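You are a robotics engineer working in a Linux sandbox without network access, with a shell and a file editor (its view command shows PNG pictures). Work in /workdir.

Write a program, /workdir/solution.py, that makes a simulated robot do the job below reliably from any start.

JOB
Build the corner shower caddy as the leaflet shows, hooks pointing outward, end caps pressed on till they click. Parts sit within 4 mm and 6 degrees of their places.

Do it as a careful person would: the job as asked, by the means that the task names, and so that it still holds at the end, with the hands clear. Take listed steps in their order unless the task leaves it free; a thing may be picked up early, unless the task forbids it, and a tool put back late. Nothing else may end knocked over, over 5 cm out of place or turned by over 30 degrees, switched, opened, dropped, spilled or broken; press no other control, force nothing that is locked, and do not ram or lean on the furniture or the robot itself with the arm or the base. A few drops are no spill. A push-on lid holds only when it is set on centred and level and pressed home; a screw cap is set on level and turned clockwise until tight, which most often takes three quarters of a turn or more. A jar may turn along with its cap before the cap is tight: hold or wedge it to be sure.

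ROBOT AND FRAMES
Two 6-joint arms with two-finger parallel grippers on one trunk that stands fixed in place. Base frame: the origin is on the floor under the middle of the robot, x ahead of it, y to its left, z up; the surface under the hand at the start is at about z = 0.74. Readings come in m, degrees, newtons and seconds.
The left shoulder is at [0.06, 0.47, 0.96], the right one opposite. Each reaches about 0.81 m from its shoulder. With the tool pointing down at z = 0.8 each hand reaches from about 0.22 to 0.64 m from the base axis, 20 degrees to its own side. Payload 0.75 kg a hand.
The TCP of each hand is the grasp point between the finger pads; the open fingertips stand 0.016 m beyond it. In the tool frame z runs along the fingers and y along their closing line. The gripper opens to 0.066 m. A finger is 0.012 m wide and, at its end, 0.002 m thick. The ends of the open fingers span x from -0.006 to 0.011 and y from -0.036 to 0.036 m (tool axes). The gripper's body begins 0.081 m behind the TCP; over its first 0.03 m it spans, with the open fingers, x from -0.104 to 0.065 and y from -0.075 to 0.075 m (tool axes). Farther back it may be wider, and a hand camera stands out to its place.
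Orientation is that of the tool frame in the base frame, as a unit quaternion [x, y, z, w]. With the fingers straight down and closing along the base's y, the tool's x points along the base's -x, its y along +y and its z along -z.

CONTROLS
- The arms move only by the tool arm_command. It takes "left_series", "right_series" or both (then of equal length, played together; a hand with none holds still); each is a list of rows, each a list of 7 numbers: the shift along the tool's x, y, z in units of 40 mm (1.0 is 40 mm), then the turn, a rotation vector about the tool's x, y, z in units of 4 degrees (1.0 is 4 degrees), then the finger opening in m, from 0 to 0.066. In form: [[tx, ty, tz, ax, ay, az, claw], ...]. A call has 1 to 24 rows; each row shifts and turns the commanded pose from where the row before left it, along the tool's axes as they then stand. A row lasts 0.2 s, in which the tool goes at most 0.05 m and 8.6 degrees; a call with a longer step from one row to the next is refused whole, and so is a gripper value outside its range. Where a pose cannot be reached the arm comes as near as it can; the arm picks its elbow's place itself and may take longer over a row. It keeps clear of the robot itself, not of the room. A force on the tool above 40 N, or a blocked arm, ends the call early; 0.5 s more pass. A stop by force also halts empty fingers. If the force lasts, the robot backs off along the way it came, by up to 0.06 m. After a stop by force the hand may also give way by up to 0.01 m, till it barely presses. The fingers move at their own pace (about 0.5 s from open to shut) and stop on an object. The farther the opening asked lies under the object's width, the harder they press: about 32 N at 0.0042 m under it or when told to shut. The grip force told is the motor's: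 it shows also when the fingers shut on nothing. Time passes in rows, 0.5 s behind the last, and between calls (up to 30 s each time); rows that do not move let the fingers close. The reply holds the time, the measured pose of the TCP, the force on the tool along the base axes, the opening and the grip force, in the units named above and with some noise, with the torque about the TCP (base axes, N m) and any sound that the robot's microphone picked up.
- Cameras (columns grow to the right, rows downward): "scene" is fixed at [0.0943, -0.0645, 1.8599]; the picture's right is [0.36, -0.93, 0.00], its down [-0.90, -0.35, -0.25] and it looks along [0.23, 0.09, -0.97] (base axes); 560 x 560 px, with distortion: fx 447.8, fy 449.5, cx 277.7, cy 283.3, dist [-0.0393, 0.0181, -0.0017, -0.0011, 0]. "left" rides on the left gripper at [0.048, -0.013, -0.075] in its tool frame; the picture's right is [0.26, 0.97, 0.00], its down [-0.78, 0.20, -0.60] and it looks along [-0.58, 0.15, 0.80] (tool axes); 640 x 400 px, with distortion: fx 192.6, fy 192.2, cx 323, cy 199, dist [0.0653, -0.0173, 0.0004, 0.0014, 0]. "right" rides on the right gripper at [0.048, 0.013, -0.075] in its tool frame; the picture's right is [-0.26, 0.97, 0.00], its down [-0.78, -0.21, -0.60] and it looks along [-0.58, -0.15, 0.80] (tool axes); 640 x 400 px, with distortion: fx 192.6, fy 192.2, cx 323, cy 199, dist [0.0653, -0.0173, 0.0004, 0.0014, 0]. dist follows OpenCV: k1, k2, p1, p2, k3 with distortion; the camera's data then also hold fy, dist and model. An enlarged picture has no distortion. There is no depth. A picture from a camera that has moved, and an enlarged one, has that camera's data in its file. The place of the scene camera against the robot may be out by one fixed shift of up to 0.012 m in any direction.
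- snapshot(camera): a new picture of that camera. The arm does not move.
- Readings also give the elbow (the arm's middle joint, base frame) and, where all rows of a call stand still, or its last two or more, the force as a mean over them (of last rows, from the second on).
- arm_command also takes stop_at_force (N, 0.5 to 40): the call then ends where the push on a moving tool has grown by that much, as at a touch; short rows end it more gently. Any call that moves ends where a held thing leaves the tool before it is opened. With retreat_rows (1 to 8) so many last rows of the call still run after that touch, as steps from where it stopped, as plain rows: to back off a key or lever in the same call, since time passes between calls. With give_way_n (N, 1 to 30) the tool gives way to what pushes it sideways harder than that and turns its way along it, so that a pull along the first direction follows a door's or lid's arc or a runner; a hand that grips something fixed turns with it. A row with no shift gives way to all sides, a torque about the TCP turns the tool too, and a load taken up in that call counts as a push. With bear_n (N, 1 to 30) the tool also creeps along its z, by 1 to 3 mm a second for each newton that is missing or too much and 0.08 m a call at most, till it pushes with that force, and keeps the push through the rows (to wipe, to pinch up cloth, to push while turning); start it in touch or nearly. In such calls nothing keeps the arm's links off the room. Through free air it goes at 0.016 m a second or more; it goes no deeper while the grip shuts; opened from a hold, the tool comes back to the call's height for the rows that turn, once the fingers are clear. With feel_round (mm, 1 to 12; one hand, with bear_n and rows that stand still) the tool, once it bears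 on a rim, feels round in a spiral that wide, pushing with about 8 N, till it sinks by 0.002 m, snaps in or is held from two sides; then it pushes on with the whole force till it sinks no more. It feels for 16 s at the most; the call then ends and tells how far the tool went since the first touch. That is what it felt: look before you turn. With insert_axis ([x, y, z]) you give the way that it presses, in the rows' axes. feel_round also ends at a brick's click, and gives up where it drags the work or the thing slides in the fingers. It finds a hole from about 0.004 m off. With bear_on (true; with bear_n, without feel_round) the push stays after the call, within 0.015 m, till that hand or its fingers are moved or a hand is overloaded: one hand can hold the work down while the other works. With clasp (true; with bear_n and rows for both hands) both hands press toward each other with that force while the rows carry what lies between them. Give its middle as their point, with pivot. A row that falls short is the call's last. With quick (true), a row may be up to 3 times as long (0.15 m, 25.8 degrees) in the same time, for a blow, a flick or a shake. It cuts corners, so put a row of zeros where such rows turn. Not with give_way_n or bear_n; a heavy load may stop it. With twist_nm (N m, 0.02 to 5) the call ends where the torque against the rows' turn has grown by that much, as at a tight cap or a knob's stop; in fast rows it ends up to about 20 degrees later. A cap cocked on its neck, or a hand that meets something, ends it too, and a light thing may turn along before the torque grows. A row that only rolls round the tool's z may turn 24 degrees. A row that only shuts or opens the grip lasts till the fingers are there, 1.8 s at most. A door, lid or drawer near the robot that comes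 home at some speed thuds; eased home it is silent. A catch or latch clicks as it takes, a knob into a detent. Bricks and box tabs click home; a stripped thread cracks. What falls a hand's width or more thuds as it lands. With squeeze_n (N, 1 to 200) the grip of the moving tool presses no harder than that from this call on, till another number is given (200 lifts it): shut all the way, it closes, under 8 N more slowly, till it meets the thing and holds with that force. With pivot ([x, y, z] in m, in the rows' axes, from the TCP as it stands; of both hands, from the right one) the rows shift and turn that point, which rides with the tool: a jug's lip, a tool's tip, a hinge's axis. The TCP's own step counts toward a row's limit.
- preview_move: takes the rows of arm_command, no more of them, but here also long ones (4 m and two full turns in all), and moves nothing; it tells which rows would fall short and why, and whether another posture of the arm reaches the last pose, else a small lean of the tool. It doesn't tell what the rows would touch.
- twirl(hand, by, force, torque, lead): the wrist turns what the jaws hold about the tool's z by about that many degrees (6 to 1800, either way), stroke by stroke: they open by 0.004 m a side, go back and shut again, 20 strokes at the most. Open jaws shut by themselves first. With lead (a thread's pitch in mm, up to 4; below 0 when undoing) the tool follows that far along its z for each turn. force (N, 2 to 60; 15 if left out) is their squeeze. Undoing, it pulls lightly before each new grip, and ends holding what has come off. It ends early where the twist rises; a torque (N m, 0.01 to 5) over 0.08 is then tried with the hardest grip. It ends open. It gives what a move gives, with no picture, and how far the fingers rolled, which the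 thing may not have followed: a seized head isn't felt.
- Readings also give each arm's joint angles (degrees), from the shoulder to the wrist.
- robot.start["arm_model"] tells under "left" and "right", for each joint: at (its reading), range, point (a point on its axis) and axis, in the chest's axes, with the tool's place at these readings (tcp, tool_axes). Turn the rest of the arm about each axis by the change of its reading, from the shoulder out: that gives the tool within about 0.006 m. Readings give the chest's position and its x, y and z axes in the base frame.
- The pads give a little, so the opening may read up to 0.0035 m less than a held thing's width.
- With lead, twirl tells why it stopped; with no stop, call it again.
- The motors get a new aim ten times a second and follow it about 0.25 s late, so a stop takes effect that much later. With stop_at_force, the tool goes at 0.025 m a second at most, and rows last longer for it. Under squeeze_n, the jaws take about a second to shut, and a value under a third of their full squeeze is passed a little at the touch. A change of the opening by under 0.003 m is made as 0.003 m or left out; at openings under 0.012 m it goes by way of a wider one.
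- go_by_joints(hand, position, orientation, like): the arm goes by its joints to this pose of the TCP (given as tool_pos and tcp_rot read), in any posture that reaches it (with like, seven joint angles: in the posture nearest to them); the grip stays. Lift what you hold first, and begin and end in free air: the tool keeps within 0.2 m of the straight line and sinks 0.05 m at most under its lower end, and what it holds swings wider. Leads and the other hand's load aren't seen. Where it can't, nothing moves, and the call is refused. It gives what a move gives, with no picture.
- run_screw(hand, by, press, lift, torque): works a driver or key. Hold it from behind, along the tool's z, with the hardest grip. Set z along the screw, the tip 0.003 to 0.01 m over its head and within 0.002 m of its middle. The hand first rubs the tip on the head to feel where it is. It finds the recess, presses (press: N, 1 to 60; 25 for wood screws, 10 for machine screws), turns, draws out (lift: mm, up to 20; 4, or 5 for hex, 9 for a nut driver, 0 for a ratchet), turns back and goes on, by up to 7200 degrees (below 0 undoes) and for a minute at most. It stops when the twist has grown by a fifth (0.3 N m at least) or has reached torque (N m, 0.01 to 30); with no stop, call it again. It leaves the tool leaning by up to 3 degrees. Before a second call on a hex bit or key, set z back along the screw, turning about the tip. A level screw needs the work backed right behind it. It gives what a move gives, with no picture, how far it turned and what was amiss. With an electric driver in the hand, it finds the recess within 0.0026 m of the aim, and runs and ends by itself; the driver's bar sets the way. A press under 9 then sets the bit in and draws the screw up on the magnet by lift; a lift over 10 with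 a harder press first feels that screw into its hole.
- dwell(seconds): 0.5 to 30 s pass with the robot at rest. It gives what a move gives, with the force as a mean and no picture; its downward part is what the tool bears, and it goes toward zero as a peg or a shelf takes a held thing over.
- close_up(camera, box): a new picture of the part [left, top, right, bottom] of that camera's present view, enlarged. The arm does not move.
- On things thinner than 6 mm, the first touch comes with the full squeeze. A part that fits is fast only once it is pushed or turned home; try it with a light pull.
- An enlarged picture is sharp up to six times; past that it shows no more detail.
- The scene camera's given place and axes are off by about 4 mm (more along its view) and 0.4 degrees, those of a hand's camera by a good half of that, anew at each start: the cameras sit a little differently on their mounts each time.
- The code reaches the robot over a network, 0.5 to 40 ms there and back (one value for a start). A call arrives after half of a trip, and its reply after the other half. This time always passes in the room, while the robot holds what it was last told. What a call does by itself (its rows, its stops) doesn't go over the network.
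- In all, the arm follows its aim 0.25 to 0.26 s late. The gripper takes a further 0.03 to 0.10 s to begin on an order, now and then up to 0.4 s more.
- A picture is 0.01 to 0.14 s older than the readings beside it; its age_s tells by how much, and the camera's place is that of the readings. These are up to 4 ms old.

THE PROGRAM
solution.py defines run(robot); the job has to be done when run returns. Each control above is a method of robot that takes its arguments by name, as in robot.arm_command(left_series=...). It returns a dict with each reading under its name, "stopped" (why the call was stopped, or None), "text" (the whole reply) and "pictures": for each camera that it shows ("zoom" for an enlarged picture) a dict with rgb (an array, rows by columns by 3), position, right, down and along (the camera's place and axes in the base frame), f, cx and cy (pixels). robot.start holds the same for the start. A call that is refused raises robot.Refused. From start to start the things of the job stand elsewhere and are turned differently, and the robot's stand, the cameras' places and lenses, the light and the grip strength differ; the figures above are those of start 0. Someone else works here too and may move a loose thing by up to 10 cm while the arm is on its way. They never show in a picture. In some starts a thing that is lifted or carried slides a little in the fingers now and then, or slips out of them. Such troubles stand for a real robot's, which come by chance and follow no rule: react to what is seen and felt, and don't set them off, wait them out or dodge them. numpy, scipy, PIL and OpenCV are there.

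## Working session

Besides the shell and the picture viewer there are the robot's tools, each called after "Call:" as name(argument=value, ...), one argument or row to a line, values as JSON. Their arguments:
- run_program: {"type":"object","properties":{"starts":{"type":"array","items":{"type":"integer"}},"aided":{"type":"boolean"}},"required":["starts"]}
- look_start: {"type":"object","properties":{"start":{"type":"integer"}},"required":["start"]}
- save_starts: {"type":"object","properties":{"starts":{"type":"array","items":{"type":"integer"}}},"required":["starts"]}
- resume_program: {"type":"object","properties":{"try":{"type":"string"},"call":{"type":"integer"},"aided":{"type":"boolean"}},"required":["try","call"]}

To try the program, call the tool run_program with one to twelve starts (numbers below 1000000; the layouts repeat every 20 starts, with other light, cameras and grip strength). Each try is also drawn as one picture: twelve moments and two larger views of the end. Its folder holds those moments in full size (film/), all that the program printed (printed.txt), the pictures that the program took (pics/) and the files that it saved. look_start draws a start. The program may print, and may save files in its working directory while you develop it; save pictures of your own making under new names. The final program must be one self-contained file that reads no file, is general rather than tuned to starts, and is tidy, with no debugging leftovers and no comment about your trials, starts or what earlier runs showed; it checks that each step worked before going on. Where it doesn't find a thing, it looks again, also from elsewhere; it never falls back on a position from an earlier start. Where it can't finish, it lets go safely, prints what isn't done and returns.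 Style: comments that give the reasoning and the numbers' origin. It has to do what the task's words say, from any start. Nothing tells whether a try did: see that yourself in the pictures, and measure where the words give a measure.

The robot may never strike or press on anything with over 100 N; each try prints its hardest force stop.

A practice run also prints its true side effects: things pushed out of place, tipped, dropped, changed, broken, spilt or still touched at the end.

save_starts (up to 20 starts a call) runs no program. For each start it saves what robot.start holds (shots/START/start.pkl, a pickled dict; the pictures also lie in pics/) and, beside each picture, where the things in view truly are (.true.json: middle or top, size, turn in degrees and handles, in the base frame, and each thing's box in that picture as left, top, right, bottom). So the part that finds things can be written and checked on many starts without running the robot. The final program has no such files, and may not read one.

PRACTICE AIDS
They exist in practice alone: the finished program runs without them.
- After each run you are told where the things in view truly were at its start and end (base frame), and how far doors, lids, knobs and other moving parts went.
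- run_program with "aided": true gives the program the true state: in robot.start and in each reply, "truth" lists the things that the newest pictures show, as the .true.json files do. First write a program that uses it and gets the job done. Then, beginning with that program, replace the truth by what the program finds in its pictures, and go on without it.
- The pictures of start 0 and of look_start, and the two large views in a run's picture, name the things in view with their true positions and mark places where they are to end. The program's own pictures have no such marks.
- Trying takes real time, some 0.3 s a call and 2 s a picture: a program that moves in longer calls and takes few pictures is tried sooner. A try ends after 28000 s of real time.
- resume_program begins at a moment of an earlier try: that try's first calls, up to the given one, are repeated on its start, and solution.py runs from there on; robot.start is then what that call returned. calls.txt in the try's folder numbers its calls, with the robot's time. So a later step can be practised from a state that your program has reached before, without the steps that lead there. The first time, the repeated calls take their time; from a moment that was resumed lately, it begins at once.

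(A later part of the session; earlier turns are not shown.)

```bash
cd /workdir
cat > dev/s1_geom.py <<'E'
import cv2
import numpy as np
from scipy.spatial.transform import Rotation

MM = 0.001
DEG = np.pi / 180
TABLE_Z = 0.74
UP = np.array([0.0, 0.0, 1.0])


# ---------------------------------------------------------------------------
# Poses: 4 x 4 matrices, in metres
# ---------------------------------------------------------------------------

def pose(position=(0, 0, 0), rotation=None):
    T = np.eye(4)
    T[:3, 3] = position
    if rotation is not None:
        T[:3, :3] = rotation
    return T


def shift(x=0.0, y=0.0, z=0.0):
    """A translation given in millimetres."""
    return pose(np.array([x, y, z]) * MM)


def turn(axis, degrees):
    return pose(rotation=cv2.Rodrigues(np.eye(3)["xyz".index(axis)] * degrees * DEG)[0])


def inv(T):
    return pose(-T[:3, :3].T @ T[:3, 3], T[:3, :3].T)


def apply(T, points):
    return np.asarray(points) @ T[:3, :3].T + T[:3, 3]


def from_vector(d):
    """The pose for a shift d[:3] and a rotation vector d[3:]."""
    return pose(d[:3], cv2.Rodrigues(np.array(d[3:], float))[0])


def to_vector(T):
    return np.r_[T[:3, 3], Rotation.from_matrix(T[:3, :3]).as_rotvec()]


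def between(A, B, fraction):
    """Straight line and shortest turn from pose A to pose B."""
    return A @ from_vector(to_vector(inv(A) @ B) * fraction)


def unit(v):
    v = np.asarray(v, float)
    return v / np.maximum(np.linalg.norm(v, axis=-1, keepdims=True), 1e-12)


def length(v):
    return np.linalg.norm(v, axis=-1)


def yaw_of(T):
    """Turn about the vertical in degrees, whatever the lean."""
    return np.arctan2(T[1, 0] - T[0, 1], T[0, 0] + T[1, 1]) / DEG


def tilt_of(T):
    return np.arccos(np.clip(T[2, 2], -1, 1)) / DEG


def wrap(degrees, period=360.0):
    return (degrees + period / 2) % period - period / 2


def spread(xy, z, tilt, yaw):
    """Standard deviations of a pose, given in millimetres and degrees."""
    return np.array([xy * MM, xy * MM, z * MM, tilt * DEG, tilt * DEG, yaw * DEG])


# ---------------------------------------------------------------------------
# Shapes: every solid is a stack of rings joined by quads, in millimetres
# ---------------------------------------------------------------------------

class Solid:
    """Rings run anticlockwise, and follow each other up the outside and down the inside."""

    CREASE = np.cos(35 * DEG)  # faces that meet more sharply than this show a line

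    def __init__(self, rings, colour, at=np.eye(4)):
        rings = np.asarray(rings, float)
        n, k = rings.shape[:2]
        self.colour = colour
        self.vertices = apply(at, rings.reshape(-1, 3) * MM)
        corner = np.arange(n * k).reshape(n, k)
        beside = np.roll(corner, -1, 1)
        self.quads = np.stack([corner[:-1], beside[:-1], beside[1:], corner[1:]], -1).reshape(-1, 4)
        if np.linalg.det(at) < 0:
            self.quads = self.quads[:, ::-1]
        a, b, c, d = self.vertices[self.quads].transpose(1, 0, 2)
        self.normals = unit(np.cross(c - a, d - b))
        self.offsets = np.sum(self.normals * (a + b + c + d) / 4, 1)
        face = corner[:-1]
        round_faces = np.stack([np.r_[face[:1], face], np.r_[face, face[-1:]]], -1)
        upward_faces = np.stack([face, np.roll(face, 1, 1)], -1)
        self.edge_faces = np.r_[round_faces.reshape(-1, 2), upward_faces.reshape(-1, 2)]
        self.edges = np.r_[np.stack([corner, beside], -1).reshape(-1, 2),
                           np.stack([corner[:-1], corner[1:]], -1).reshape(-1, 2)]
        one, two = self.edge_faces.T
        self.crease = (one == two) | (np.sum(self.normals[one] * self.normals[two], 1) < self.CREASE)
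        # Points a millimetre apart on every edge; a view picks those that it sees as lines.
        start, end = self.vertices[self.edges].transpose(1, 0, 2)
        count = np.ceil(length(end - start) / MM - 1e-6).astype(int)
        self.point_edge = np.repeat(np.arange(len(count)), count)
        rank = np.arange(count.sum()) - np.repeat(np.cumsum(count) - count, count)
        self.steps = (end - start)[self.point_edge] / count[self.point_edge, None]
        self.points = start[self.point_edge] + self.steps * (rank[:, None] + 0.5)


def level(outline, z):
    return np.c_[outline, np.full(len(outline), z)]


def hub(ring):
    """The ring drawn together to its middle, which closes a solid."""
    return np.tile(np.mean(ring, 0), (len(ring), 1))


def closed(rings):
    return [hub(rings[0]), *rings, hub(rings[-1])]


def lathe(profile, sides=28):
    angle = np.arange(sides) * 2 * np.pi / sides
    return [level(r * np.c_[np.cos(angle), np.sin(angle)], z) for r, z in profile]


def oblong(x, y, radius=0.0, steps=4):
    """Outline of a rectangle with rounded corners."""
    points = []
    for quarter, (sx, sy) in enumerate([(1, 1), (-1, 1), (-1, -1), (1, -1)]):
        angle = (quarter + np.linspace(0, 1, steps + 1)) * np.pi / 2
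        points.append(np.c_[sx * (x / 2 - radius) + radius * np.cos(angle),
                            sy * (y / 2 - radius) + radius * np.sin(angle)])
    return np.concatenate(points)


def block(xs, ys, zs, radius=0.0, steps=2):
    """Rings of a box between the given limits, with all edges rounded."""
    steps = steps if radius else 0
    angle = np.linspace(0, np.pi / 2, steps + 1)
    inset, rise = radius * (1 - np.sin(angle)), radius * (1 - np.cos(angle))
    profile = [*zip(inset, zs[0] + rise), *zip(inset[::-1], zs[1] - rise[::-1])]
    return closed([level(oblong(np.ptp(xs) - 2 * d, np.ptp(ys) - 2 * d, radius - d, steps)
                         + [np.mean(xs), np.mean(ys)], z) for d, z in profile])
E
cat > dev/s3_vision.py <<'E'


# ---------------------------------------------------------------------------
# Vision: the edges of the known shapes are fitted to the edges in the pictures
# ---------------------------------------------------------------------------

# Colours are compared as differences of logarithms, which takes out a camera's gain and
# cast. The rows give brightness and two hues; hue counts double, as shadows leave it alone.
OPPONENT = np.array([[0.33, 0.34, 0.33], [0.8, -0.8, 0.0], [0.45, 0.45, -0.9]], np.float32)
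DARK_FLOOR = 22.0  # grey levels added before the logarithm, so that grain in the dark stays small
NEAREST = 0.008    # m in front of a lens


def tone(rgb):
    return np.log(np.asarray(rgb, np.float32) + DARK_FLOOR) @ OPPONENT.T


class Body:
    """Something with a pose. Its prior is a pose relative to a parent (None: the room)."""

    def __init__(self, T, solids=(), sigma=None):
        self.T = T
        self.solids = solids
        self.tie(None, sigma)

    def tie(self, parent, sigma, relative=None):
        self.parent, self.sigma = parent, sigma
        self.relative = inv(self.parent_pose()) @ self.T if relative is None else relative

    def parent_pose(self):
        return np.eye(4) if self.parent is None else self.parent.T


class View:
    """A picture as a pinhole camera would have taken it, from a mount on a body."""

    def __init__(self, picture, body, mount):
        self.body, self.mount = body, mount
        self.f = float(picture["f"])
        self.centre = np.array([picture["cx"], picture["cy"]], float)
        self.rgb = np.ascontiguousarray(picture["rgb"], np.uint8)
        self.size = np.array(self.rgb.shape[1::-1])
        self.valid = np.ones(self.rgb.shape[:2], bool)
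        if picture.get("dist") is not None:
            ideal = np.array([[self.f, 0, self.centre[0]], [0, self.f, self.centre[1]], [0, 0, 1]])
            real = ideal.copy()
            real[1, 1] = picture.get("fy", self.f)
            x, y = cv2.initUndistortRectifyMap(real, np.asarray(picture["dist"], float), None, ideal,
                                               tuple(map(int, self.size)), cv2.CV_32FC1)
            self.rgb = cv2.remap(self.rgb, x, y, cv2.INTER_CUBIC, borderMode=cv2.BORDER_REPLICATE)
            self.valid = (x > 1) & (y > 1) & (x < self.size[0] - 2) & (y < self.size[1] - 2)
        self.cache = {}

    @property
    def T(self):
        return self.body.T @ self.mount

    def pixels(self, points):
        """Pixels of points given in the camera's axes."""
        return points[..., :2] / np.maximum(points[..., 2:], 1e-4) * self.f + self.centre

    def inside(self, pixels):
        ok = np.all((pixels > 2) & (pixels < self.size - 3), -1)
        index = np.where(ok[..., None], pixels, 0).astype(int)
        return ok & self.valid[index[..., 1], index[..., 0]]

    def slopes(self, blur):
        """The blurred picture, its tone gradients along x and y, and their level in plain areas."""
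        if blur not in self.cache:
            soft = cv2.GaussianBlur(self.rgb.astype(np.float32), (0, 0), blur)
            tones = tone(soft)
            gx = cv2.Sobel(tones, -1, 1, 0, scale=1 / 8)
            gy = cv2.Sobel(tones, -1, 0, 1, scale=1 / 8)
            grain = float(np.median(length(gx[::5, ::5])))
            self.cache[blur] = soft, gx, gy, max(3.5 * grain, 0.014 / blur)
        return self.cache[blur]


def cast(view, bodies, pixels):
    """Depth and expected tone of what lies behind each pixel, and whether that tone is certain."""
    rays = np.c_[(pixels - view.centre) / view.f, np.ones(len(pixels))]
    depth = np.full(len(rays), np.inf)
    colour = np.tile(np.array(TABLE_COLOUR, float), (len(rays), 1))
    certain = np.ones(len(rays), bool)
    to_camera = inv(view.T)
    for body in bodies:
        T = to_camera @ body.T
        eye = inv(T)[:3, 3]
        for solid in body.solids:
            corners = apply(T, solid.vertices)
            if corners[:, 2].max() < NEAREST:
                continue
            chosen = np.arange(len(rays))
            if corners[:, 2].min() > 1e-3:
                box = view.pixels(corners)
                chosen = np.flatnonzero(np.all((pixels > box.min(0)) & (pixels < box.max(0)), 1))
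            height = solid.normals @ eye - solid.offsets
            front = np.flatnonzero(height > 1e-9)
            if not len(chosen) or not len(front):
                continue
            # A ray meets a quad if it passes on the inner side of all four of its edges.
            quads = corners[solid.quads[front]]
            sides = np.cross(np.roll(quads, -1, 1), quads).astype(np.float32)
            some = rays[chosen].astype(np.float32)
            hit = some @ sides[:, 0].T >= 0
            for k in (1, 2, 3):
                hit &= some @ sides[:, k].T >= 0
            ray, face = np.nonzero(hit)
            ray, face = chosen[ray], front[face]
            slant = np.sum((solid.normals[face] @ T[:3, :3].T) * rays[ray], 1)
            distance = height[face] / np.maximum(-slant, 1e-9)
            order = np.argsort(-distance)
            order = order[(distance[order] < depth[ray[order]]) & (distance[order] > NEAREST)]
            ray, face = ray[order], face[order]
            depth[ray] = distance[order]
            # The light comes from above: upright faces are about 0.6 as bright as level ones.
            light = 0.6 + 0.4 * np.clip(solid.normals[face] @ body.T[2, :3], -0.3, 1)
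            colour[ray] = light[:, None] * solid.colour
            certain[ray] = solid.colour is not STEEL
    return depth, tone(colour), certain


class Lines:
    """Points on the edges of the wanted bodies that a view should show, with the step in tone
    expected across each. The other bodies only hide them or form their background."""

    def __init__(self, view, wanted, others=(), spacing=5.0, probe=1.2):
        to_camera = inv(view.T)
        found = [(np.zeros(0, int), np.zeros((0, 3)), np.zeros((0, 3)), np.zeros((0, 2)), np.zeros((0, 2), int))]
        for index, body in enumerate(wanted):
            T = to_camera @ body.T
            eye = inv(T)[:3, 3]
            for number, solid in enumerate(body.solids):
                front = solid.normals @ eye - solid.offsets > 1e-9
                one, two = front[solid.edge_faces.T]
                chosen = np.flatnonzero(((one != two) | (solid.crease & one))[solid.point_edge])
                points = apply(T, solid.points[chosen])
                keep = (points[:, 2] > NEAREST) & view.inside(view.pixels(points))
                if not keep.any():
                    continue
                chosen, points = chosen[keep], points[keep]
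                along = view.pixels(points + solid.steps[chosen] @ T[:3, :3].T) - view.pixels(points)
                keep = np.diff(np.floor(np.cumsum(length(along)) / spacing + 0.5), prepend=0) > 0
                found.append((np.full(keep.sum(), index), solid.points[chosen[keep]], points[keep], along[keep],
                              np.c_[np.full(keep.sum(), number), chosen[keep]]))
        owner, local, points, along, source = map(np.concatenate, zip(*found))
        pixels, normal = view.pixels(points), unit(along[:, ::-1] * [1, -1])
        reach = np.maximum(probe, 0.5 * MM * view.f / points[:, 2:]) * normal
        everything = [*wanted, *(body for body in others if body not in wanted)]
        depth, tones, certain = cast(view, everything, np.r_[pixels, pixels + reach, pixels - reach])
        n = len(pixels)
        step = tones[n:2 * n] - tones[2 * n:]
        # Where two solids merge without a step or a gap there is no line to see.
        gap = np.abs(np.minimum(depth[n:2 * n], 9) - np.minimum(depth[2 * n:], 9)) > 4 * MM
        keep = (depth[:n] > points[:, 2] - 1.2 * MM) & (gap | (length(step) > 0.03))
        self.view, self.wanted = view, list(wanted)
        self.owner, self.local, self.points, self.source = owner[keep], local[keep], points[keep], source[keep]
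        self.pixels, self.normal, self.step = pixels[keep], normal[keep], unit(step[keep])
        self.signed = ((length(step) > 0.2) & certain[n:2 * n] & certain[2 * n:])[keep]

    def strength(self, gradient, grain):
        """0 to 1: how much tone gradients (points by trials by 3) look like the expected edges."""
        size = length(gradient) + 1e-9
        agree = np.einsum("ptc,pc->pt", gradient, self.step) / size
        trust = np.where(self.signed[:, None], np.clip(0.35 + 0.75 * agree, 0.06, 1), 0.6)
        return trust * size ** 2 / (size ** 2 + grain ** 2)

    def measure(self, reach):
        """Look this many pixels to both sides of each point and keep the four best edges."""
        stride = max(1.0, reach / 12)
        soft, _, _, grain = self.view.slopes(0.8 if stride < 1.5 else 1.5)
        half = int(np.ceil(reach / stride)) + 2
        offsets = np.arange(-half, half + 1) * stride
        where = self.pixels[:, None] + offsets[:, None] * self.normal[:, None]
        sideways = self.normal[:, None, ::-1] * [1.5, -1.5]
        profile = sum(cv2.remap(soft, (where + k * sideways).astype(np.float32), None, cv2.INTER_LINEAR,
                                borderMode=cv2.BORDER_REPLICATE) for k in (-1, 0, 1)) / 3
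        tones = tone(profile)
        strength = self.strength((tones[:, 2:] - tones[:, :-2]) / (2 * stride), 0.75 * grain)
        # Peaks are placed on the plain grey levels; logarithms would pull them to the dark side.
        rise = length(profile[:, 2:] - profile[:, :-2])
        before, at, after = rise[:, :-2], rise[:, 1:-1], rise[:, 2:]
        strength = strength[:, 1:-1] * ((at >= before) & (at > after))
        place = offsets[2:-2] + stride * 0.5 * (after - before) / np.maximum(2 * at - before - after, 1e-6)
        best = np.argsort(-strength, 1)[:, :4]
        self.weights = np.take_along_axis(strength, best, 1)
        self.places = np.clip(np.take_along_axis(place, best, 1), -2 * reach, 2 * reach)

    def jacobian(self, free):
        """How far each point moves along its normal, in pixels, as the free bodies move."""
        x, y, z = self.points.T
        nx, ny = self.normal.T
        camera = self.view.T
        pull = (np.c_[nx, ny, -(nx * x + ny * y) / z] * (self.view.f / z)[:, None]) @ camera[:3, :3].T
        world = apply(camera, self.points)
        J = np.zeros((len(z), 6 * len(free)))
        for k, body in enumerate(free):
            sign = np.zeros(len(z))
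            if body in self.wanted:
                sign += self.owner == self.wanted.index(body)
            if body is self.view.body:
                sign -= 1
            if sign.any():
                force = (pull * sign[:, None]) @ body.T[:3, :3]
                J[:, 6 * k:6 * k + 6] = np.c_[force, np.cross(apply(inv(body.T), world), force)]
        return J

    def score(self, moves, blur):
        """Mean edge strength for each of many rigid moves, which are given in the camera's axes."""
        _, gx, gy, grain = self.view.slopes(blur)
        scores = []
        for some in np.array_split(moves, 1 + len(moves) * len(self.points) // 200000):
            points = np.einsum("tij,pj->pti", some[:, :3, :3], self.points) + some[:, :3, 3]
            where = self.view.pixels(points).astype(np.float32)
            gradient = sum(cv2.remap(g, where, None, cv2.INTER_NEAREST) * n[:, None, None].astype(np.float32)
                           for g, n in zip((gx, gy), self.normal.T))
            # A higher threshold than for measuring keeps the score's peak narrow.
            scores.append(self.strength(gradient, 2.5 * grain).mean(0))
        return np.concatenate(scores)


def prior_terms(free):
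    """Normal equations of the ties that hold the free bodies near their expected poses."""
    size = 6 * len(free)
    H, g = np.zeros((size, size)), np.zeros(size)
    for k, body in enumerate(free):
        actual = inv(body.parent_pose()) @ body.T
        error = inv(body.relative) @ actual
        J = np.zeros((6, size))
        own = np.eye(6)
        own[:3, :3] = own[3:, 3:] = error[:3, :3]
        J[:, 6 * k:6 * k + 6] = own
        if body.parent in free:
            p = free.index(body.parent)
            back = actual[:3, :3].T
            carried = np.block([[back, back @ np.cross(actual[:3, 3], np.eye(3))], [np.zeros((3, 3)), back]])
            J[:, 6 * p:6 * p + 6] = -own @ carried
        J /= body.sigma[:, None]
        H += J.T @ J
        g -= J.T @ (to_vector(error) / body.sigma)
    return H, g


def fit(sights, free, reaches=(12, 6, 3)):
    """Move the free bodies till the edges match. A sight is (view, wanted bodies, other bodies).
    Each round looks less far round the expected edges. Returns the covariance of the poses."""
    H = prior_terms(free)[0]
    for reach in reaches:
        lines = [Lines(*sight, spacing=max(4.0, reach / 1.5)) for sight in sights]
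        lines = [line for line in lines if len(line.points)]
        if not lines:
            break
        for line in lines:
            line.measure(reach)
        J = np.concatenate([line.jacobian(free) for line in lines])
        places = np.concatenate([line.places for line in lines])
        weights = np.concatenate([line.weights for line in lines])
        # The shapes are good to about 0.15 mm, which counts in enlarged pictures.
        slack = np.concatenate([0.15 * MM * line.view.f / line.points[:, 2] for line in lines])
        H0, g0 = prior_terms(free)
        step = np.zeros(len(g0))
        for width in np.geomspace(reach / 2, max(reach / 6, 0.6), 14):
            # Each point is drawn to the edges near it, the nearer and the more alike the harder.
            variance = width ** 2 + slack ** 2
            share = weights * np.exp(-0.5 * (places - (J @ step)[:, None]) ** 2 / variance[:, None])
            share /= share.sum(1, keepdims=True) + 0.15
            # Neighbouring points err alike, so about four of them count as one.
            share /= 4 * variance[:, None]
            H = H0 + J.T @ (J * share.sum(1, keepdims=True))
            step = np.linalg.solve(H, g0 + J.T @ np.sum(share * places, 1))
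        for k, body in enumerate(free):
            body.T = body.T @ from_vector(step[6 * k:6 * k + 6])
    return np.linalg.inv(H)


def support(sights, body):
    """The share of a body's expected edges that the pictures bear out, and how many points say so."""
    hits, count = 0.0, 0.0
    for view, wanted, others in sights:
        if body not in wanted:
            continue
        line = Lines(view, [body], [*wanted, *others], spacing=4.0)
        if len(line.points):
            line.measure(4)
            near = np.abs(line.places) < 1.2 + 0.25 * MM * view.f / line.points[:, 2:]
            worth = np.where(line.signed, 1.0, 0.4)
            hits += worth @ np.any(near & (line.weights > 0.25), 1)
            count += worth.sum()
    return hits / max(count, 1.0), count
E
cat > dev/pshapes.py <<'E'
# parameterised shapes for calibration (dev only)
TABLE_COLOUR=(140,126,100); STEEL=(170,165,150); GREY=(88,92,94); TEAL=(35,130,122); WHITE=(175,175,170); BLACK=(30,30,30); SLATE=(62,62,62)
BLUE=(30,62,140); YELLOW=(190,145,18); PINK=(185,118,135); ORANGE=(185,88,22); WOOD=(140,102,62)
P0=dict(R=177.,rc=5.,wall=3.,h=20.,hb=20.,floor=4.,fb=5.,hole0=16.,hole1=160.,hole2=16.,boss=12.,bossz=7.,bore=6.5,cham=1.,pad=12.,padz=8.,peg=6.,pegz=26.,pegc=1.5,
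 sl0=127.,sl1=160.,sla=7.,slw=2.5,soa=17.,sor=186.,sow=15.,sol=7.5,sob=9.,soc=1.,soz=20.,soz0=6.,
 dy=118.,dox=119.,doy=63.,dix=112.,diy=57.,dz=10.,dr=6., sy=132.,sox=94.,soy=63.,six=87.,siy=57.,sz=9.,sr=6.,ry=71.,ro=27.5,ri=24.5,rz=9.,
 lr=10.,ls=6.,lc=1.5,lb=0.6,ll=100.,lt=124.,
 pr0=24.,pr1=26.,pw=2.,ph=70.,
 ax=110.,ay=56.,ar=8.,aw=2.5,ah=22.,at=0.5,af=2., bx=85.,by=56.,br=8.,bw=2.5,bh=20.,bt=0.5,bf=2.,
 gx=70.,gy=46.,gh=25.,gb=8.,gw=3.,ox=62.,oy=40.,oh=20.,orad=5.,
 hw=14.,h0=-14.,h1=7.,hh=12.,hr=1.5,bw_=10.,b0=-14.,b1=-10.,bz=-34.,ft=5.,f0=-33.,tw=4.,tz=-20.,tr=1.2,
 cr=10.,cb=11.,ch=24.,cn=9.8,cz=14.,
 kx=140.,ky=102.,kz=10.,kw=15.,kd=15.,kh=48.,ky0=28.,rx=310.,ry_=44.)
CORNER=90.
def sector(P,d):
    R,r=P['R'],P['rc']; n=int(P.get('n',10))
    a=np.radians(np.linspace(-135,-45,n+1)); pts=np.r_[[[0,0]],R*np.c_[np.cos(a),np.sin(a)]]
    e=unit(np.roll(pts,-1,0)-pts); nn=np.c_[e[:,1],-e[:,0]]; out=[]
    for p,n0,n1 in zip(pts,np.roll(nn,1,0),nn):
        m=(n0+n1)/(1+n0@n1)
        if n0@n1>0.5: out.append(p-d*m)
        else:
            a0=np.arctan2(*n0[::-1]); da=np.arccos(n0@n1)
            rr=r if d==0 else P.get('rci',3.)
            for t in np.linspace(0,1,5): out.append(p-(rr+d)*m+rr*np.array([np.cos(a0+t*da),np.sin(a0+t*da)]))
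    return np.array(out)+[0,CORNER]
def holes(P):
    s=0.5**.5
    return [((u-v)*s,CORNER-(u+v)*s) for u,v in((P['hole0'],P['hole0']),(P['hole2'],P['hole1']),(P['hole1'],P['hole2']))]
def tray(P,h,fl,c):
    o,i=sector(P,0),sector(P,P['wall'])
    return [Solid(closed([level(o,0),level(o,h),level(i,h),level(i,fl)]),c)]
def seat(ox,oy,ix,iy,r,z0,z1,y,c):
    return Solid([level(oblong(ox,oy,.3),z0),level(oblong(ox,oy,.3),z1),level(oblong(ix,iy,r),z1),level(oblong(ix,iy,r),z0)],c,shift(0,CORNER-y))
def shelf(P,c):
    S=tray(P,P['h'],P['floor'],c)
    for x,y in holes(P): S.append(Solid(lathe([(P['boss'],P['floor']),(P['boss'],P['bossz']),(P['bore']+P['cham'],P['bossz']),(P['bore'],P['bossz']-P['cham']),(P['bore'],0)]),c,shift(x,y)))
    for k in range(-4,5):
        r=level(oblong(P['slw'],P['sl1']-P['sl0'],0,0)+[0,-(P['sl0']+P['sl1'])/2],P['floor']+.05)
        S.append(Solid([r,hub(r)],BLACK,shift(0,CORNER)@turn('z',k*P['sla'])))
    return S
def pan(x,y,r,w,h,t,f,c):
    o=lambda d,z:level(oblong(x-2*d,y-2*d,max(r-d,1)),z)
    return [Solid(closed([o(t+f,0),o(t+.3*f,.3*f),o(t,f),o(0,h),o(w,h),o(w+t,6),o(w+t+.5,4),o(w+t+2,2.5),o(w+t+4,2)]),c)]
def make(n,P):
    if n=='caddy base':
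        S=tray(P,P['hb'],P['fb'],GREY)+[seat(P['dox'],P['doy'],P['dix'],P['diy'],P['dr'],P['fb'],P['dz'],P['dy'],GREY)]
        for x,y in holes(P): S.append(Solid(lathe([(P['pad'],P['fb']),(P['pad'],P['padz']),(P['peg'],P['padz']),(P['peg'],P['pegz']-P['pegc']),(P['peg']-P['pegc'],P['pegz']),(0,P['pegz'])]),GREY,shift(x,y)))
        return S
    if n=='hook shelf':
        S=shelf(P,TEAL)
        for k in(-1,1):
            o=oblong(P['sow'],P['sol']+9,0,0)+[0,(9-P['sol'])/2];b=P['sob'];c=P['soc']
            S.append(Solid([level(o,P['soz0']),level(o,P['soz']),level(oblong(b+2*c,b+2*c,0,0),P['soz']),level(oblong(b,b,0,0),P['soz']-c),level(oblong(b,b,0,0),P['soz0'])],TEAL,shift(0,CORNER)@turn('z',k*P['soa'])@shift(0,-P['sor'])))
        return S
    if n=='soap shelf':
        return shelf(P,WHITE)+[seat(P['sox'],P['soy'],P['six'],P['siy'],P['sr'],P['floor'],P['sz'],P['sy'],WHITE),Solid(lathe([(P['ro'],P['floor']),(P['ro'],P['rz']),(P['ri'],P['rz']),(P['ri'],P['floor'])]),WHITE,shift(0,CORNER-P['ry']))]
    if n.endswith('leg'):
        d=0 if n[0]=='l' else 30; l=P['ll']-d;t=P['lt']-d
        return [Solid(lathe([(0,0),(P['lr'],0),(P['lr'],l-P['lb']),(P['lr']-P['lb'],l),(0,l)]),STEEL),Solid(lathe([(P['ls'],l),(P['ls'],t-P['lc']),(P['ls']-P['lc'],t),(0,t)]),SLATE)]
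    if n=='brush pot': return [Solid(lathe([(0,0),(P['pr0'],0),(P['pr1'],P['ph']),(P['pr1']-P['pw'],P['ph']),(P['pr0']-P['pw'],3),(0,3)],40),YELLOW)]
    if n=='drip pan': return pan(*[P['a'+k] for k in 'xyrwhtf'],BLACK)
    if n=='soap pan': return pan(*[P['b'+k] for k in 'xyrwhtf'],BLUE)
    if n=='drain grid':
        x,y=P['gx']/2,P['gy']/2
        return [Solid(block((-x,x),(-y,y),(0,P['gb'])),WHITE)]+[Solid(block((a,a+P['gw']),(-y,y),(P['gb'],P['gh']))[1:],WHITE) for a in np.linspace(-x,x-P['gw'],8)]
    if n=='rose soap': return [Solid(block((-P['ox']/2,P['ox']/2),(-P['oy']/2,P['oy']/2),(0,P['oh']),P['orad'],4),PINK)]
    if n=='flannel hook':
        w=(-P['bw_']/2,P['bw_']/2)
        return [Solid(block((-P['hw']/2,P['hw']/2),(P['h0'],P['h1']),(0,P['hh']),P['hr']),ORANGE),Solid(block(w,(P['b0'],P['b1']),(P['bz'],1),P['tr']),ORANGE),
          Solid(block(w,(P['f0'],P['b1']),(P['bz'],P['bz']+P['ft']),P['tr']),ORANGE),Solid(block(w,(P['f0'],P['f0']+P['tw']),(P['bz'],P['tz']),P['tr']),ORANGE)]
    if n=='cap':
        a=np.radians(np.arange(-15,91,15))
        return [Solid(lathe([(0,0),(P['cr'],0),(P['cn'],P['cz'])]+list(zip(P['cb']*np.cos(a),P['ch']+P.get('cv',11.)*np.sin(a)))),BLACK)]
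    if n=='board':
        return [Solid(block((-P['kx']/2,P['kx']/2),(-P['ky']/2,P['ky']/2),(0,P['kz']),1.),WOOD)]+[Solid(block((x-P['kw']/2,x+P['kw']/2),(P['ky0']-P['kd']/2,P['ky0']+P['kd']/2),(P['kz'],P['kh'])),WOOD) for x in(-30,30)]
    if n=='rack': return [Solid(block((-P['rx']/2,P['rx']/2),(-P['ry_']/2,P['ry_']/2),(0,10),1.),WOOD)]
E
cat > dev/cal.py <<'E'
import pickle,time,sys,json,os
for f in ('s1_geom','pshapes','s3_vision'): exec(open(f'/workdir/dev/{f}.py').read())
np.set_printoptions(precision=2,suppress=True,linewidth=170)
def campose(p): return pose(p['position'],Rotation.from_matrix(np.array([p['right'],p['down'],p['along']]).T).as_matrix())
def draw(view,wanted,others=(),s=2):
    im=cv2.resize(np.clip(view.rgb*1.4,0,255).astype('u1'),None,fx=s,fy=s,interpolation=cv2.INTER_CUBIC)
    L=Lines(view,wanted,others,spacing=4)
    if len(L.points):
        L.measure(4); ok=np.any((np.abs(L.places)<1.2)&(L.weights>.25),1)
        for u,o,sg in zip(L.pixels,ok,L.signed): cv2.circle(im,tuple(int(round(x*8)) for x in (u+.5)*s-.5),int(5*s),((0,255,0) if o else (255,0,0)) if sg else ((0,200,255) if o else (255,0,255)),-1,cv2.LINE_AA,3)
    return im
def sheet(ims,out,cols):
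    h=max(i.shape[0] for i in ims);w=max(i.shape[1] for i in ims);W=np.zeros((h*((len(ims)+cols-1)//cols),w*cols,3),'u1')
    for k,i in enumerate(ims): W[h*(k//cols):h*(k//cols)+i.shape[0],w*(k%cols):w*(k%cols)+i.shape[1]]=i
    cv2.imwrite(out,W[...,::-1])
OFF={'caddy base':(0,-1.5+0,13),'hook shelf':(0,-6,10),'soap shelf':(0,-1.5,10),'flannel hook':(0,-13,-11)}
def world(truth,S):
    B=[]
    for t in truth:
        n=t['name'];o=OFF.get(n,(0,0,t['size'][2]*500))
        b=Body(pose(t['centre'])@turn('z',t['yaw'])@shift(*[-x for x in o]),S[n]);b.name=n;B.append(b)
    hk=[b for b in B if b.name=='flannel hook']
    T=between(hk[0].T,hk[1].T,.5)@shift(0,-28,-48); b=Body(T,S['board']);b.name='board';B.append(b)
    for x in(-46,0,46): b=Body(T@shift(x,-34,10),S['cap']);b.name='cap';B.append(b)
    lg=[b for b in B if b.name.endswith('leg')];T=lg[0].T.copy();T[:3,3]=np.mean([b.T[:3,3] for b in lg],0);b=Body(T@shift(z=-10),S['rack']);b.name='rack';B.append(b)
    return B
def rotsearch(view,B,rng,step,blur,roll=(0,)):
    L=Lines(view,B,spacing=3*blur,probe=blur)
    if len(L.points)<5: return 0
    a=np.arange(-rng,rng+1e-9,step)*DEG
    rv=np.array([(x,y,z*DEG) for x in a for y in a for z in roll]);M=np.tile(np.eye(4),(len(rv),1,1));M[:,:3,:3]=Rotation.from_rotvec(rv).as_matrix()
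    sc=L.score(M,blur);view.body.T=view.T@inv(M[sc.argmax()])@inv(view.mount);return sc.max()
def truth_of(st):
    D={}
    for c in('scene','left','right'):
        for t in json.load(open(f'/workdir/shots/{st}/pics/000_{c}.true.json'))['things']: D[tuple(t['centre'])]=t
    return list(D.values())
if __name__=='__main__':
    P=dict(P0);S={n:make(n,P) for n in['caddy base','hook shelf','soap shelf','long leg','short leg','brush pot','drip pan','soap pan','drain grid','rose soap','flannel hook','cap','board','rack']}
    out=[];ims=[]
    for run,st in(('005_start9',9),('005_start3',3),('006_start18',18)):
        corr=None
        for l in pickle.load(open(f'runs/{run}/log.pkl','rb')):
            t0=time.time();B=world(truth_of(st),S);p=l['pic'];cam=Body(campose(p),sigma=spread(10,10,3,3));v=View(p,cam,np.eye(4))
            if 'dist' in p:
                rotsearch(v,B,6 if l['cam']!='scene' else 1.5,.6 if l['cam']!='scene' else .2,2.5,(-4,-2,0,2,4) if l['cam']!='scene' else (0,));fit([(v,B,[])],[cam],(12,8,6,3));corr=inv(campose(p))@cam.T
                if l['cam']!='scene':
                    h=l['cam'];Tt=pose(l['read'][h+'_tool_pos'],Rotation.from_quat(l['read'][h+'_tcp_rot']).as_matrix());E=cam.T@inv(campose(p))@Tt
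                    print(st,l['n'],h,np.array(l['read'][h+'_joint angles'])[[0,1,3,4,5,6]].round(),(E[:3,3]-Tt[:3,3])/MM,to_vector(inv(Tt)@E)[3:]/DEG,round(max(support([(v,B,[])],b)[0] for b in B[:3]),2),round(time.time()-t0,1))
                continue
            cam.T=cam.T@corr;cam.tie(None,spread(3,3,1,1));fit([(v,B,[])],[cam],(24,12,))
            for b in B: b.tie(None,spread(4,1,1,2))
            fit([(v,B,[])],B+[cam],(16,10,6,3))
            sup=[support([(v,B,[])],b) for b in B]
            out.append((st,l['n'],p,cam.T,[(b.name,b.T,s) for b,s in zip(B,sup)]))
            if st==9 and l['n']<11 and l['n']!=8: ims.append(draw(v,B,s=1))
    pickle.dump(out,open('/tmp/cal.pkl','wb'));sheet(ims,'pics/m0.png',3)
E
export OMP_NUM_THREADS=1 OPENBLAS_NUM_THREADS=1; time python3 dev/cal.py
```

```text
9 13 right [ 1. 16. 95.  1. 89.  1.] [ 4.    2.9  -3.52] [-1.08  0.2  -4.93] 0.57 0.6
9 18 right [  2.   1. 128.   1.  51.   1.] [ 2.74  2.36 -2.51] [-1.03 -0.02 -4.24] 0.54 0.5
9 23 right [ 13.  10. 118.   1.  51. 103.] [ 3.17 -7.14 -1.33] [ 0.74  1.9  -4.5 ] 0.61 0.4
9 29 right [ -10.   10.  119.    1.   51. -101.] [-2.27  4.72 -3.13] [-0.1  -0.92 -4.36] 0.85 0.7
9 34 right [ 12.  56.  34.   2. 109.   1.] [ 7.6   1.27 -6.92] [-1.63  0.55 -5.72] 0.7 0.4
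9 39 right [ 52.  10. 115.  -0.  52.  41.] [ 5.03 -0.13 -2.19] [-0.61  0.79 -4.5 ] 0.73 0.9
9 45 left [ 46.  47.  39.   5. 100.  47.] [-0.06  5.29  2.14] [2.07 1.55 0.12] 0.49 0.9
9 50 left [11. 23. 75.  4. 98. 11.] [-1.25  3.21 -0.48] [ 2.4  -0.3   0.09] 0.54 0.6
9 55 left [ 24. -26. 132.  -1.  70.  25.] [7.35 5.27 1.88] [ 2.04  1.37 -0.15] 0.77 0.6
3 13 right [ 3. 14. 98.  2. 88.  2.] [ 3.21 -1.89 -4.81] [ 0.93 -3.14 -0.77] 0.56 0.6
3 18 right [  4.   0. 129.   1.  50.   3.] [ 6.33 -4.68 -1.98] [-1.44 -3.05 -2.4 ] 0.39 0.5
3 23 right [ 15.   9. 119.   1.  51. 104.] [ 1.94 -1.26 -3.51] [-3.1  -0.55 -1.53] 0.58 0.4
3 29 right [ -8.   8. 121.   1.  51. -99.] [ 0.07  0.67 -1.17] [ 2.64  0.81 -1.05] 0.87 0.6
3 34 right [ 11.  54.  37.   4. 110.  12.] [ 5.25 -1.87 -8.08] [-0.34 -2.1  -0.63] 0.76 0.4
3 39 right [53. 24. 90. -0. 65. 53.] [ 0.04  8.5  -0.66] [-1.79 -2.87 -0.85] 0.68 0.7
3 45 left [ 47.  47.  38.   5. 101.  47.] [ 3.38 -3.13 -2.27] [-0.64 -1.84  5.05] 0.46 0.7
3 50 left [10. 12. 91.  4. 93. 10.] [ 3.96 -0.15 -2.63] [-1.86 -1.08  5.14] 0.56 0.5
3 55 left [ 23. -36. 138.  -1.  74.  23.] [11.65  1.33  1.12] [-1.38 -0.91  6.17] 0.78 0.5
18 12 left [ 20.  48.  27.   0. 106.   3.] [ 2.19 -0.76  3.1 ] [-1.11  1.12 -1.72] 0.72 0.4
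18 17 left [52. 35. 64. -0. 81.  2.] [0.47 4.03 5.64] [-0.78  0.5  -0.83] 0.93 0.9
18 22 left [47. 46. 39. -1. 85.  1.] [0.3  4.2  5.75] [-0.41  0.7  -1.25] 0.97 0.8
18 27 left [36.  1. 95. -2. 92.  1.] [-1.99  0.68  3.48] [-1.94  0.24 -1.61] 0.71 0.9
18 32 right [  0.  11. 107.   1.  62.   1.] [ 1.38 -4.3  -9.24] [-0.17 -0.73 -2.92] 0.36 0.5
18 37 right [ 15.  49.  32.   1. 100.   3.] [ 8.03 -3.5  -6.71] [ 0.83  1.68 -1.56] 0.79 0.5
18 42 right [ 33.   9. 106.   0.  65.   3.] [ 6.21 -3.57 -1.19] [ 0.62  1.49 -1.96] 0.68 0.9
18 47 right [40. 26. 86.  0. 68.  2.] [ 7.61 -2.92 -0.4 ] [ 0.41  1.63 -2.51] 0.76 0.9
18 52 right [49. 33. 75.  0. 71.  2.] [ 6.17 -1.97 -0.42] [ 0.45  1.24 -2.1 ] 0.75 1.0
18 57 right [51. 47. 52.  0. 81.  2.] [ 5.24 -1.92 -0.35] [ 0.92  1.07 -1.83] 0.73 0.9
18 63 left [ 37.  -4. 108. -23.  63.  48.] [-3.29 -3.12  4.18] [-1.15 -0.77 -0.69] 0.85 0.4
18 68 left [ 69.  -3. 119. -22.  51.  52.] [-2.62  1.13  3.29] [-0.62 -0.57 -0.37] 0.87 1.0
18 73 left [ 66.  20. 100. -51.  42.  78.] [-4.69 -1.63  2.16] [-0.04 -0.8  -0.42] 0.91 0.8
18 78 left [ 56. -28. 127. -21.  70.  50.] [-2.76  1.01  3.6 ] [-0.83 -0.95 -0.75] 0.78 0.8
18 83 right [-28. -15. 147.  43.  36. -82.] [ 1.03  1.66 -2.63] [-0.39  0.41 -2.56] 0.67 0.6
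18 88 right [ -5.   0. 117.  30.  43. -59.] [10.19  1.39 -4.39] [-1.16  1.61 -2.81] 0.83 0.7
18 93 right [ 10. -22. 148.  37.  36. -71.] [ 3.8   2.33 -2.65] [-0.82  0.97 -2.54] 0.85 0.7
18 98 right [ 25.  -3. 136.  40.  28. -69.] [ 3.59  2.76 -1.38] [-1.22  0.91 -2.54] 0.83 0.7
18 103 right [ 38.   5. 128.  40.  25. -66.] [1.6  3.68 0.54] [-1.05  0.97 -2.3 ] 0.85 0.5
18 108 right [ 44.  20. 106.  31.  30. -54.] [ 2.78  1.91 -0.07] [-1.05  0.97 -2.11] 0.72 0.6
18 114 left [  4.  -9. 110.  16.  63. -47.] [-5.27  2.22  2.2 ] [-0.6   1.21 -0.43] 0.86 0.7
18 119 left [ 42.  -8. 123.  21.  50. -46.] [-2.28  5.64  0.37] [-0.43  1.05 -0.49] 0.84 0.6
18 124 left [ 28.  16. 106.  52.  38. -78.] [-5.19  4.38 -0.63] [ 0.67  1.09 -0.57] 0.96 0.4
18 129 left [ 13. -32. 128.  18.  71. -51.] [-2.38  5.15  0.56] [-0.37  1.36 -0.81] 0.85 0.7
18 134 right [  6. -17. 148. -35.  28.  64.] [11.23 -3.04 -2.12] [ 1.45  0.09 -3.03] 0.77 0.4
18 139 right [ 24.   4. 112. -26.  43.  55.] [ 6.32 -3.72 -1.21] [ 1.41  0.17 -2.62] 0.84 0.3
18 144 right [ 49. -19. 146. -37.  36.  74.] [ 5.78 -3.68 -0.45] [ 0.99 -0.5  -2.43] 0.78 0.6
18 149 right [ 52.  -2. 133. -40.  30.  74.] [ 6.78 -3.61 -0.57] [ 0.79 -0.34 -2.57] 0.54 0.8
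18 154 right [ 59.   7. 125. -41.  29.  72.] [ 7.07 -1.17  0.77] [ 0.89  0.17 -2.4 ] 0.87 0.7
18 159 right [ 60.  22. 101. -31.  35.  59.] [ 6.73 -1.98  0.49] [ 0.76  0.18 -2.31] 0.88 0.8
real	0m59.395s
user	0m58.216s
sys	0m1.003s
```

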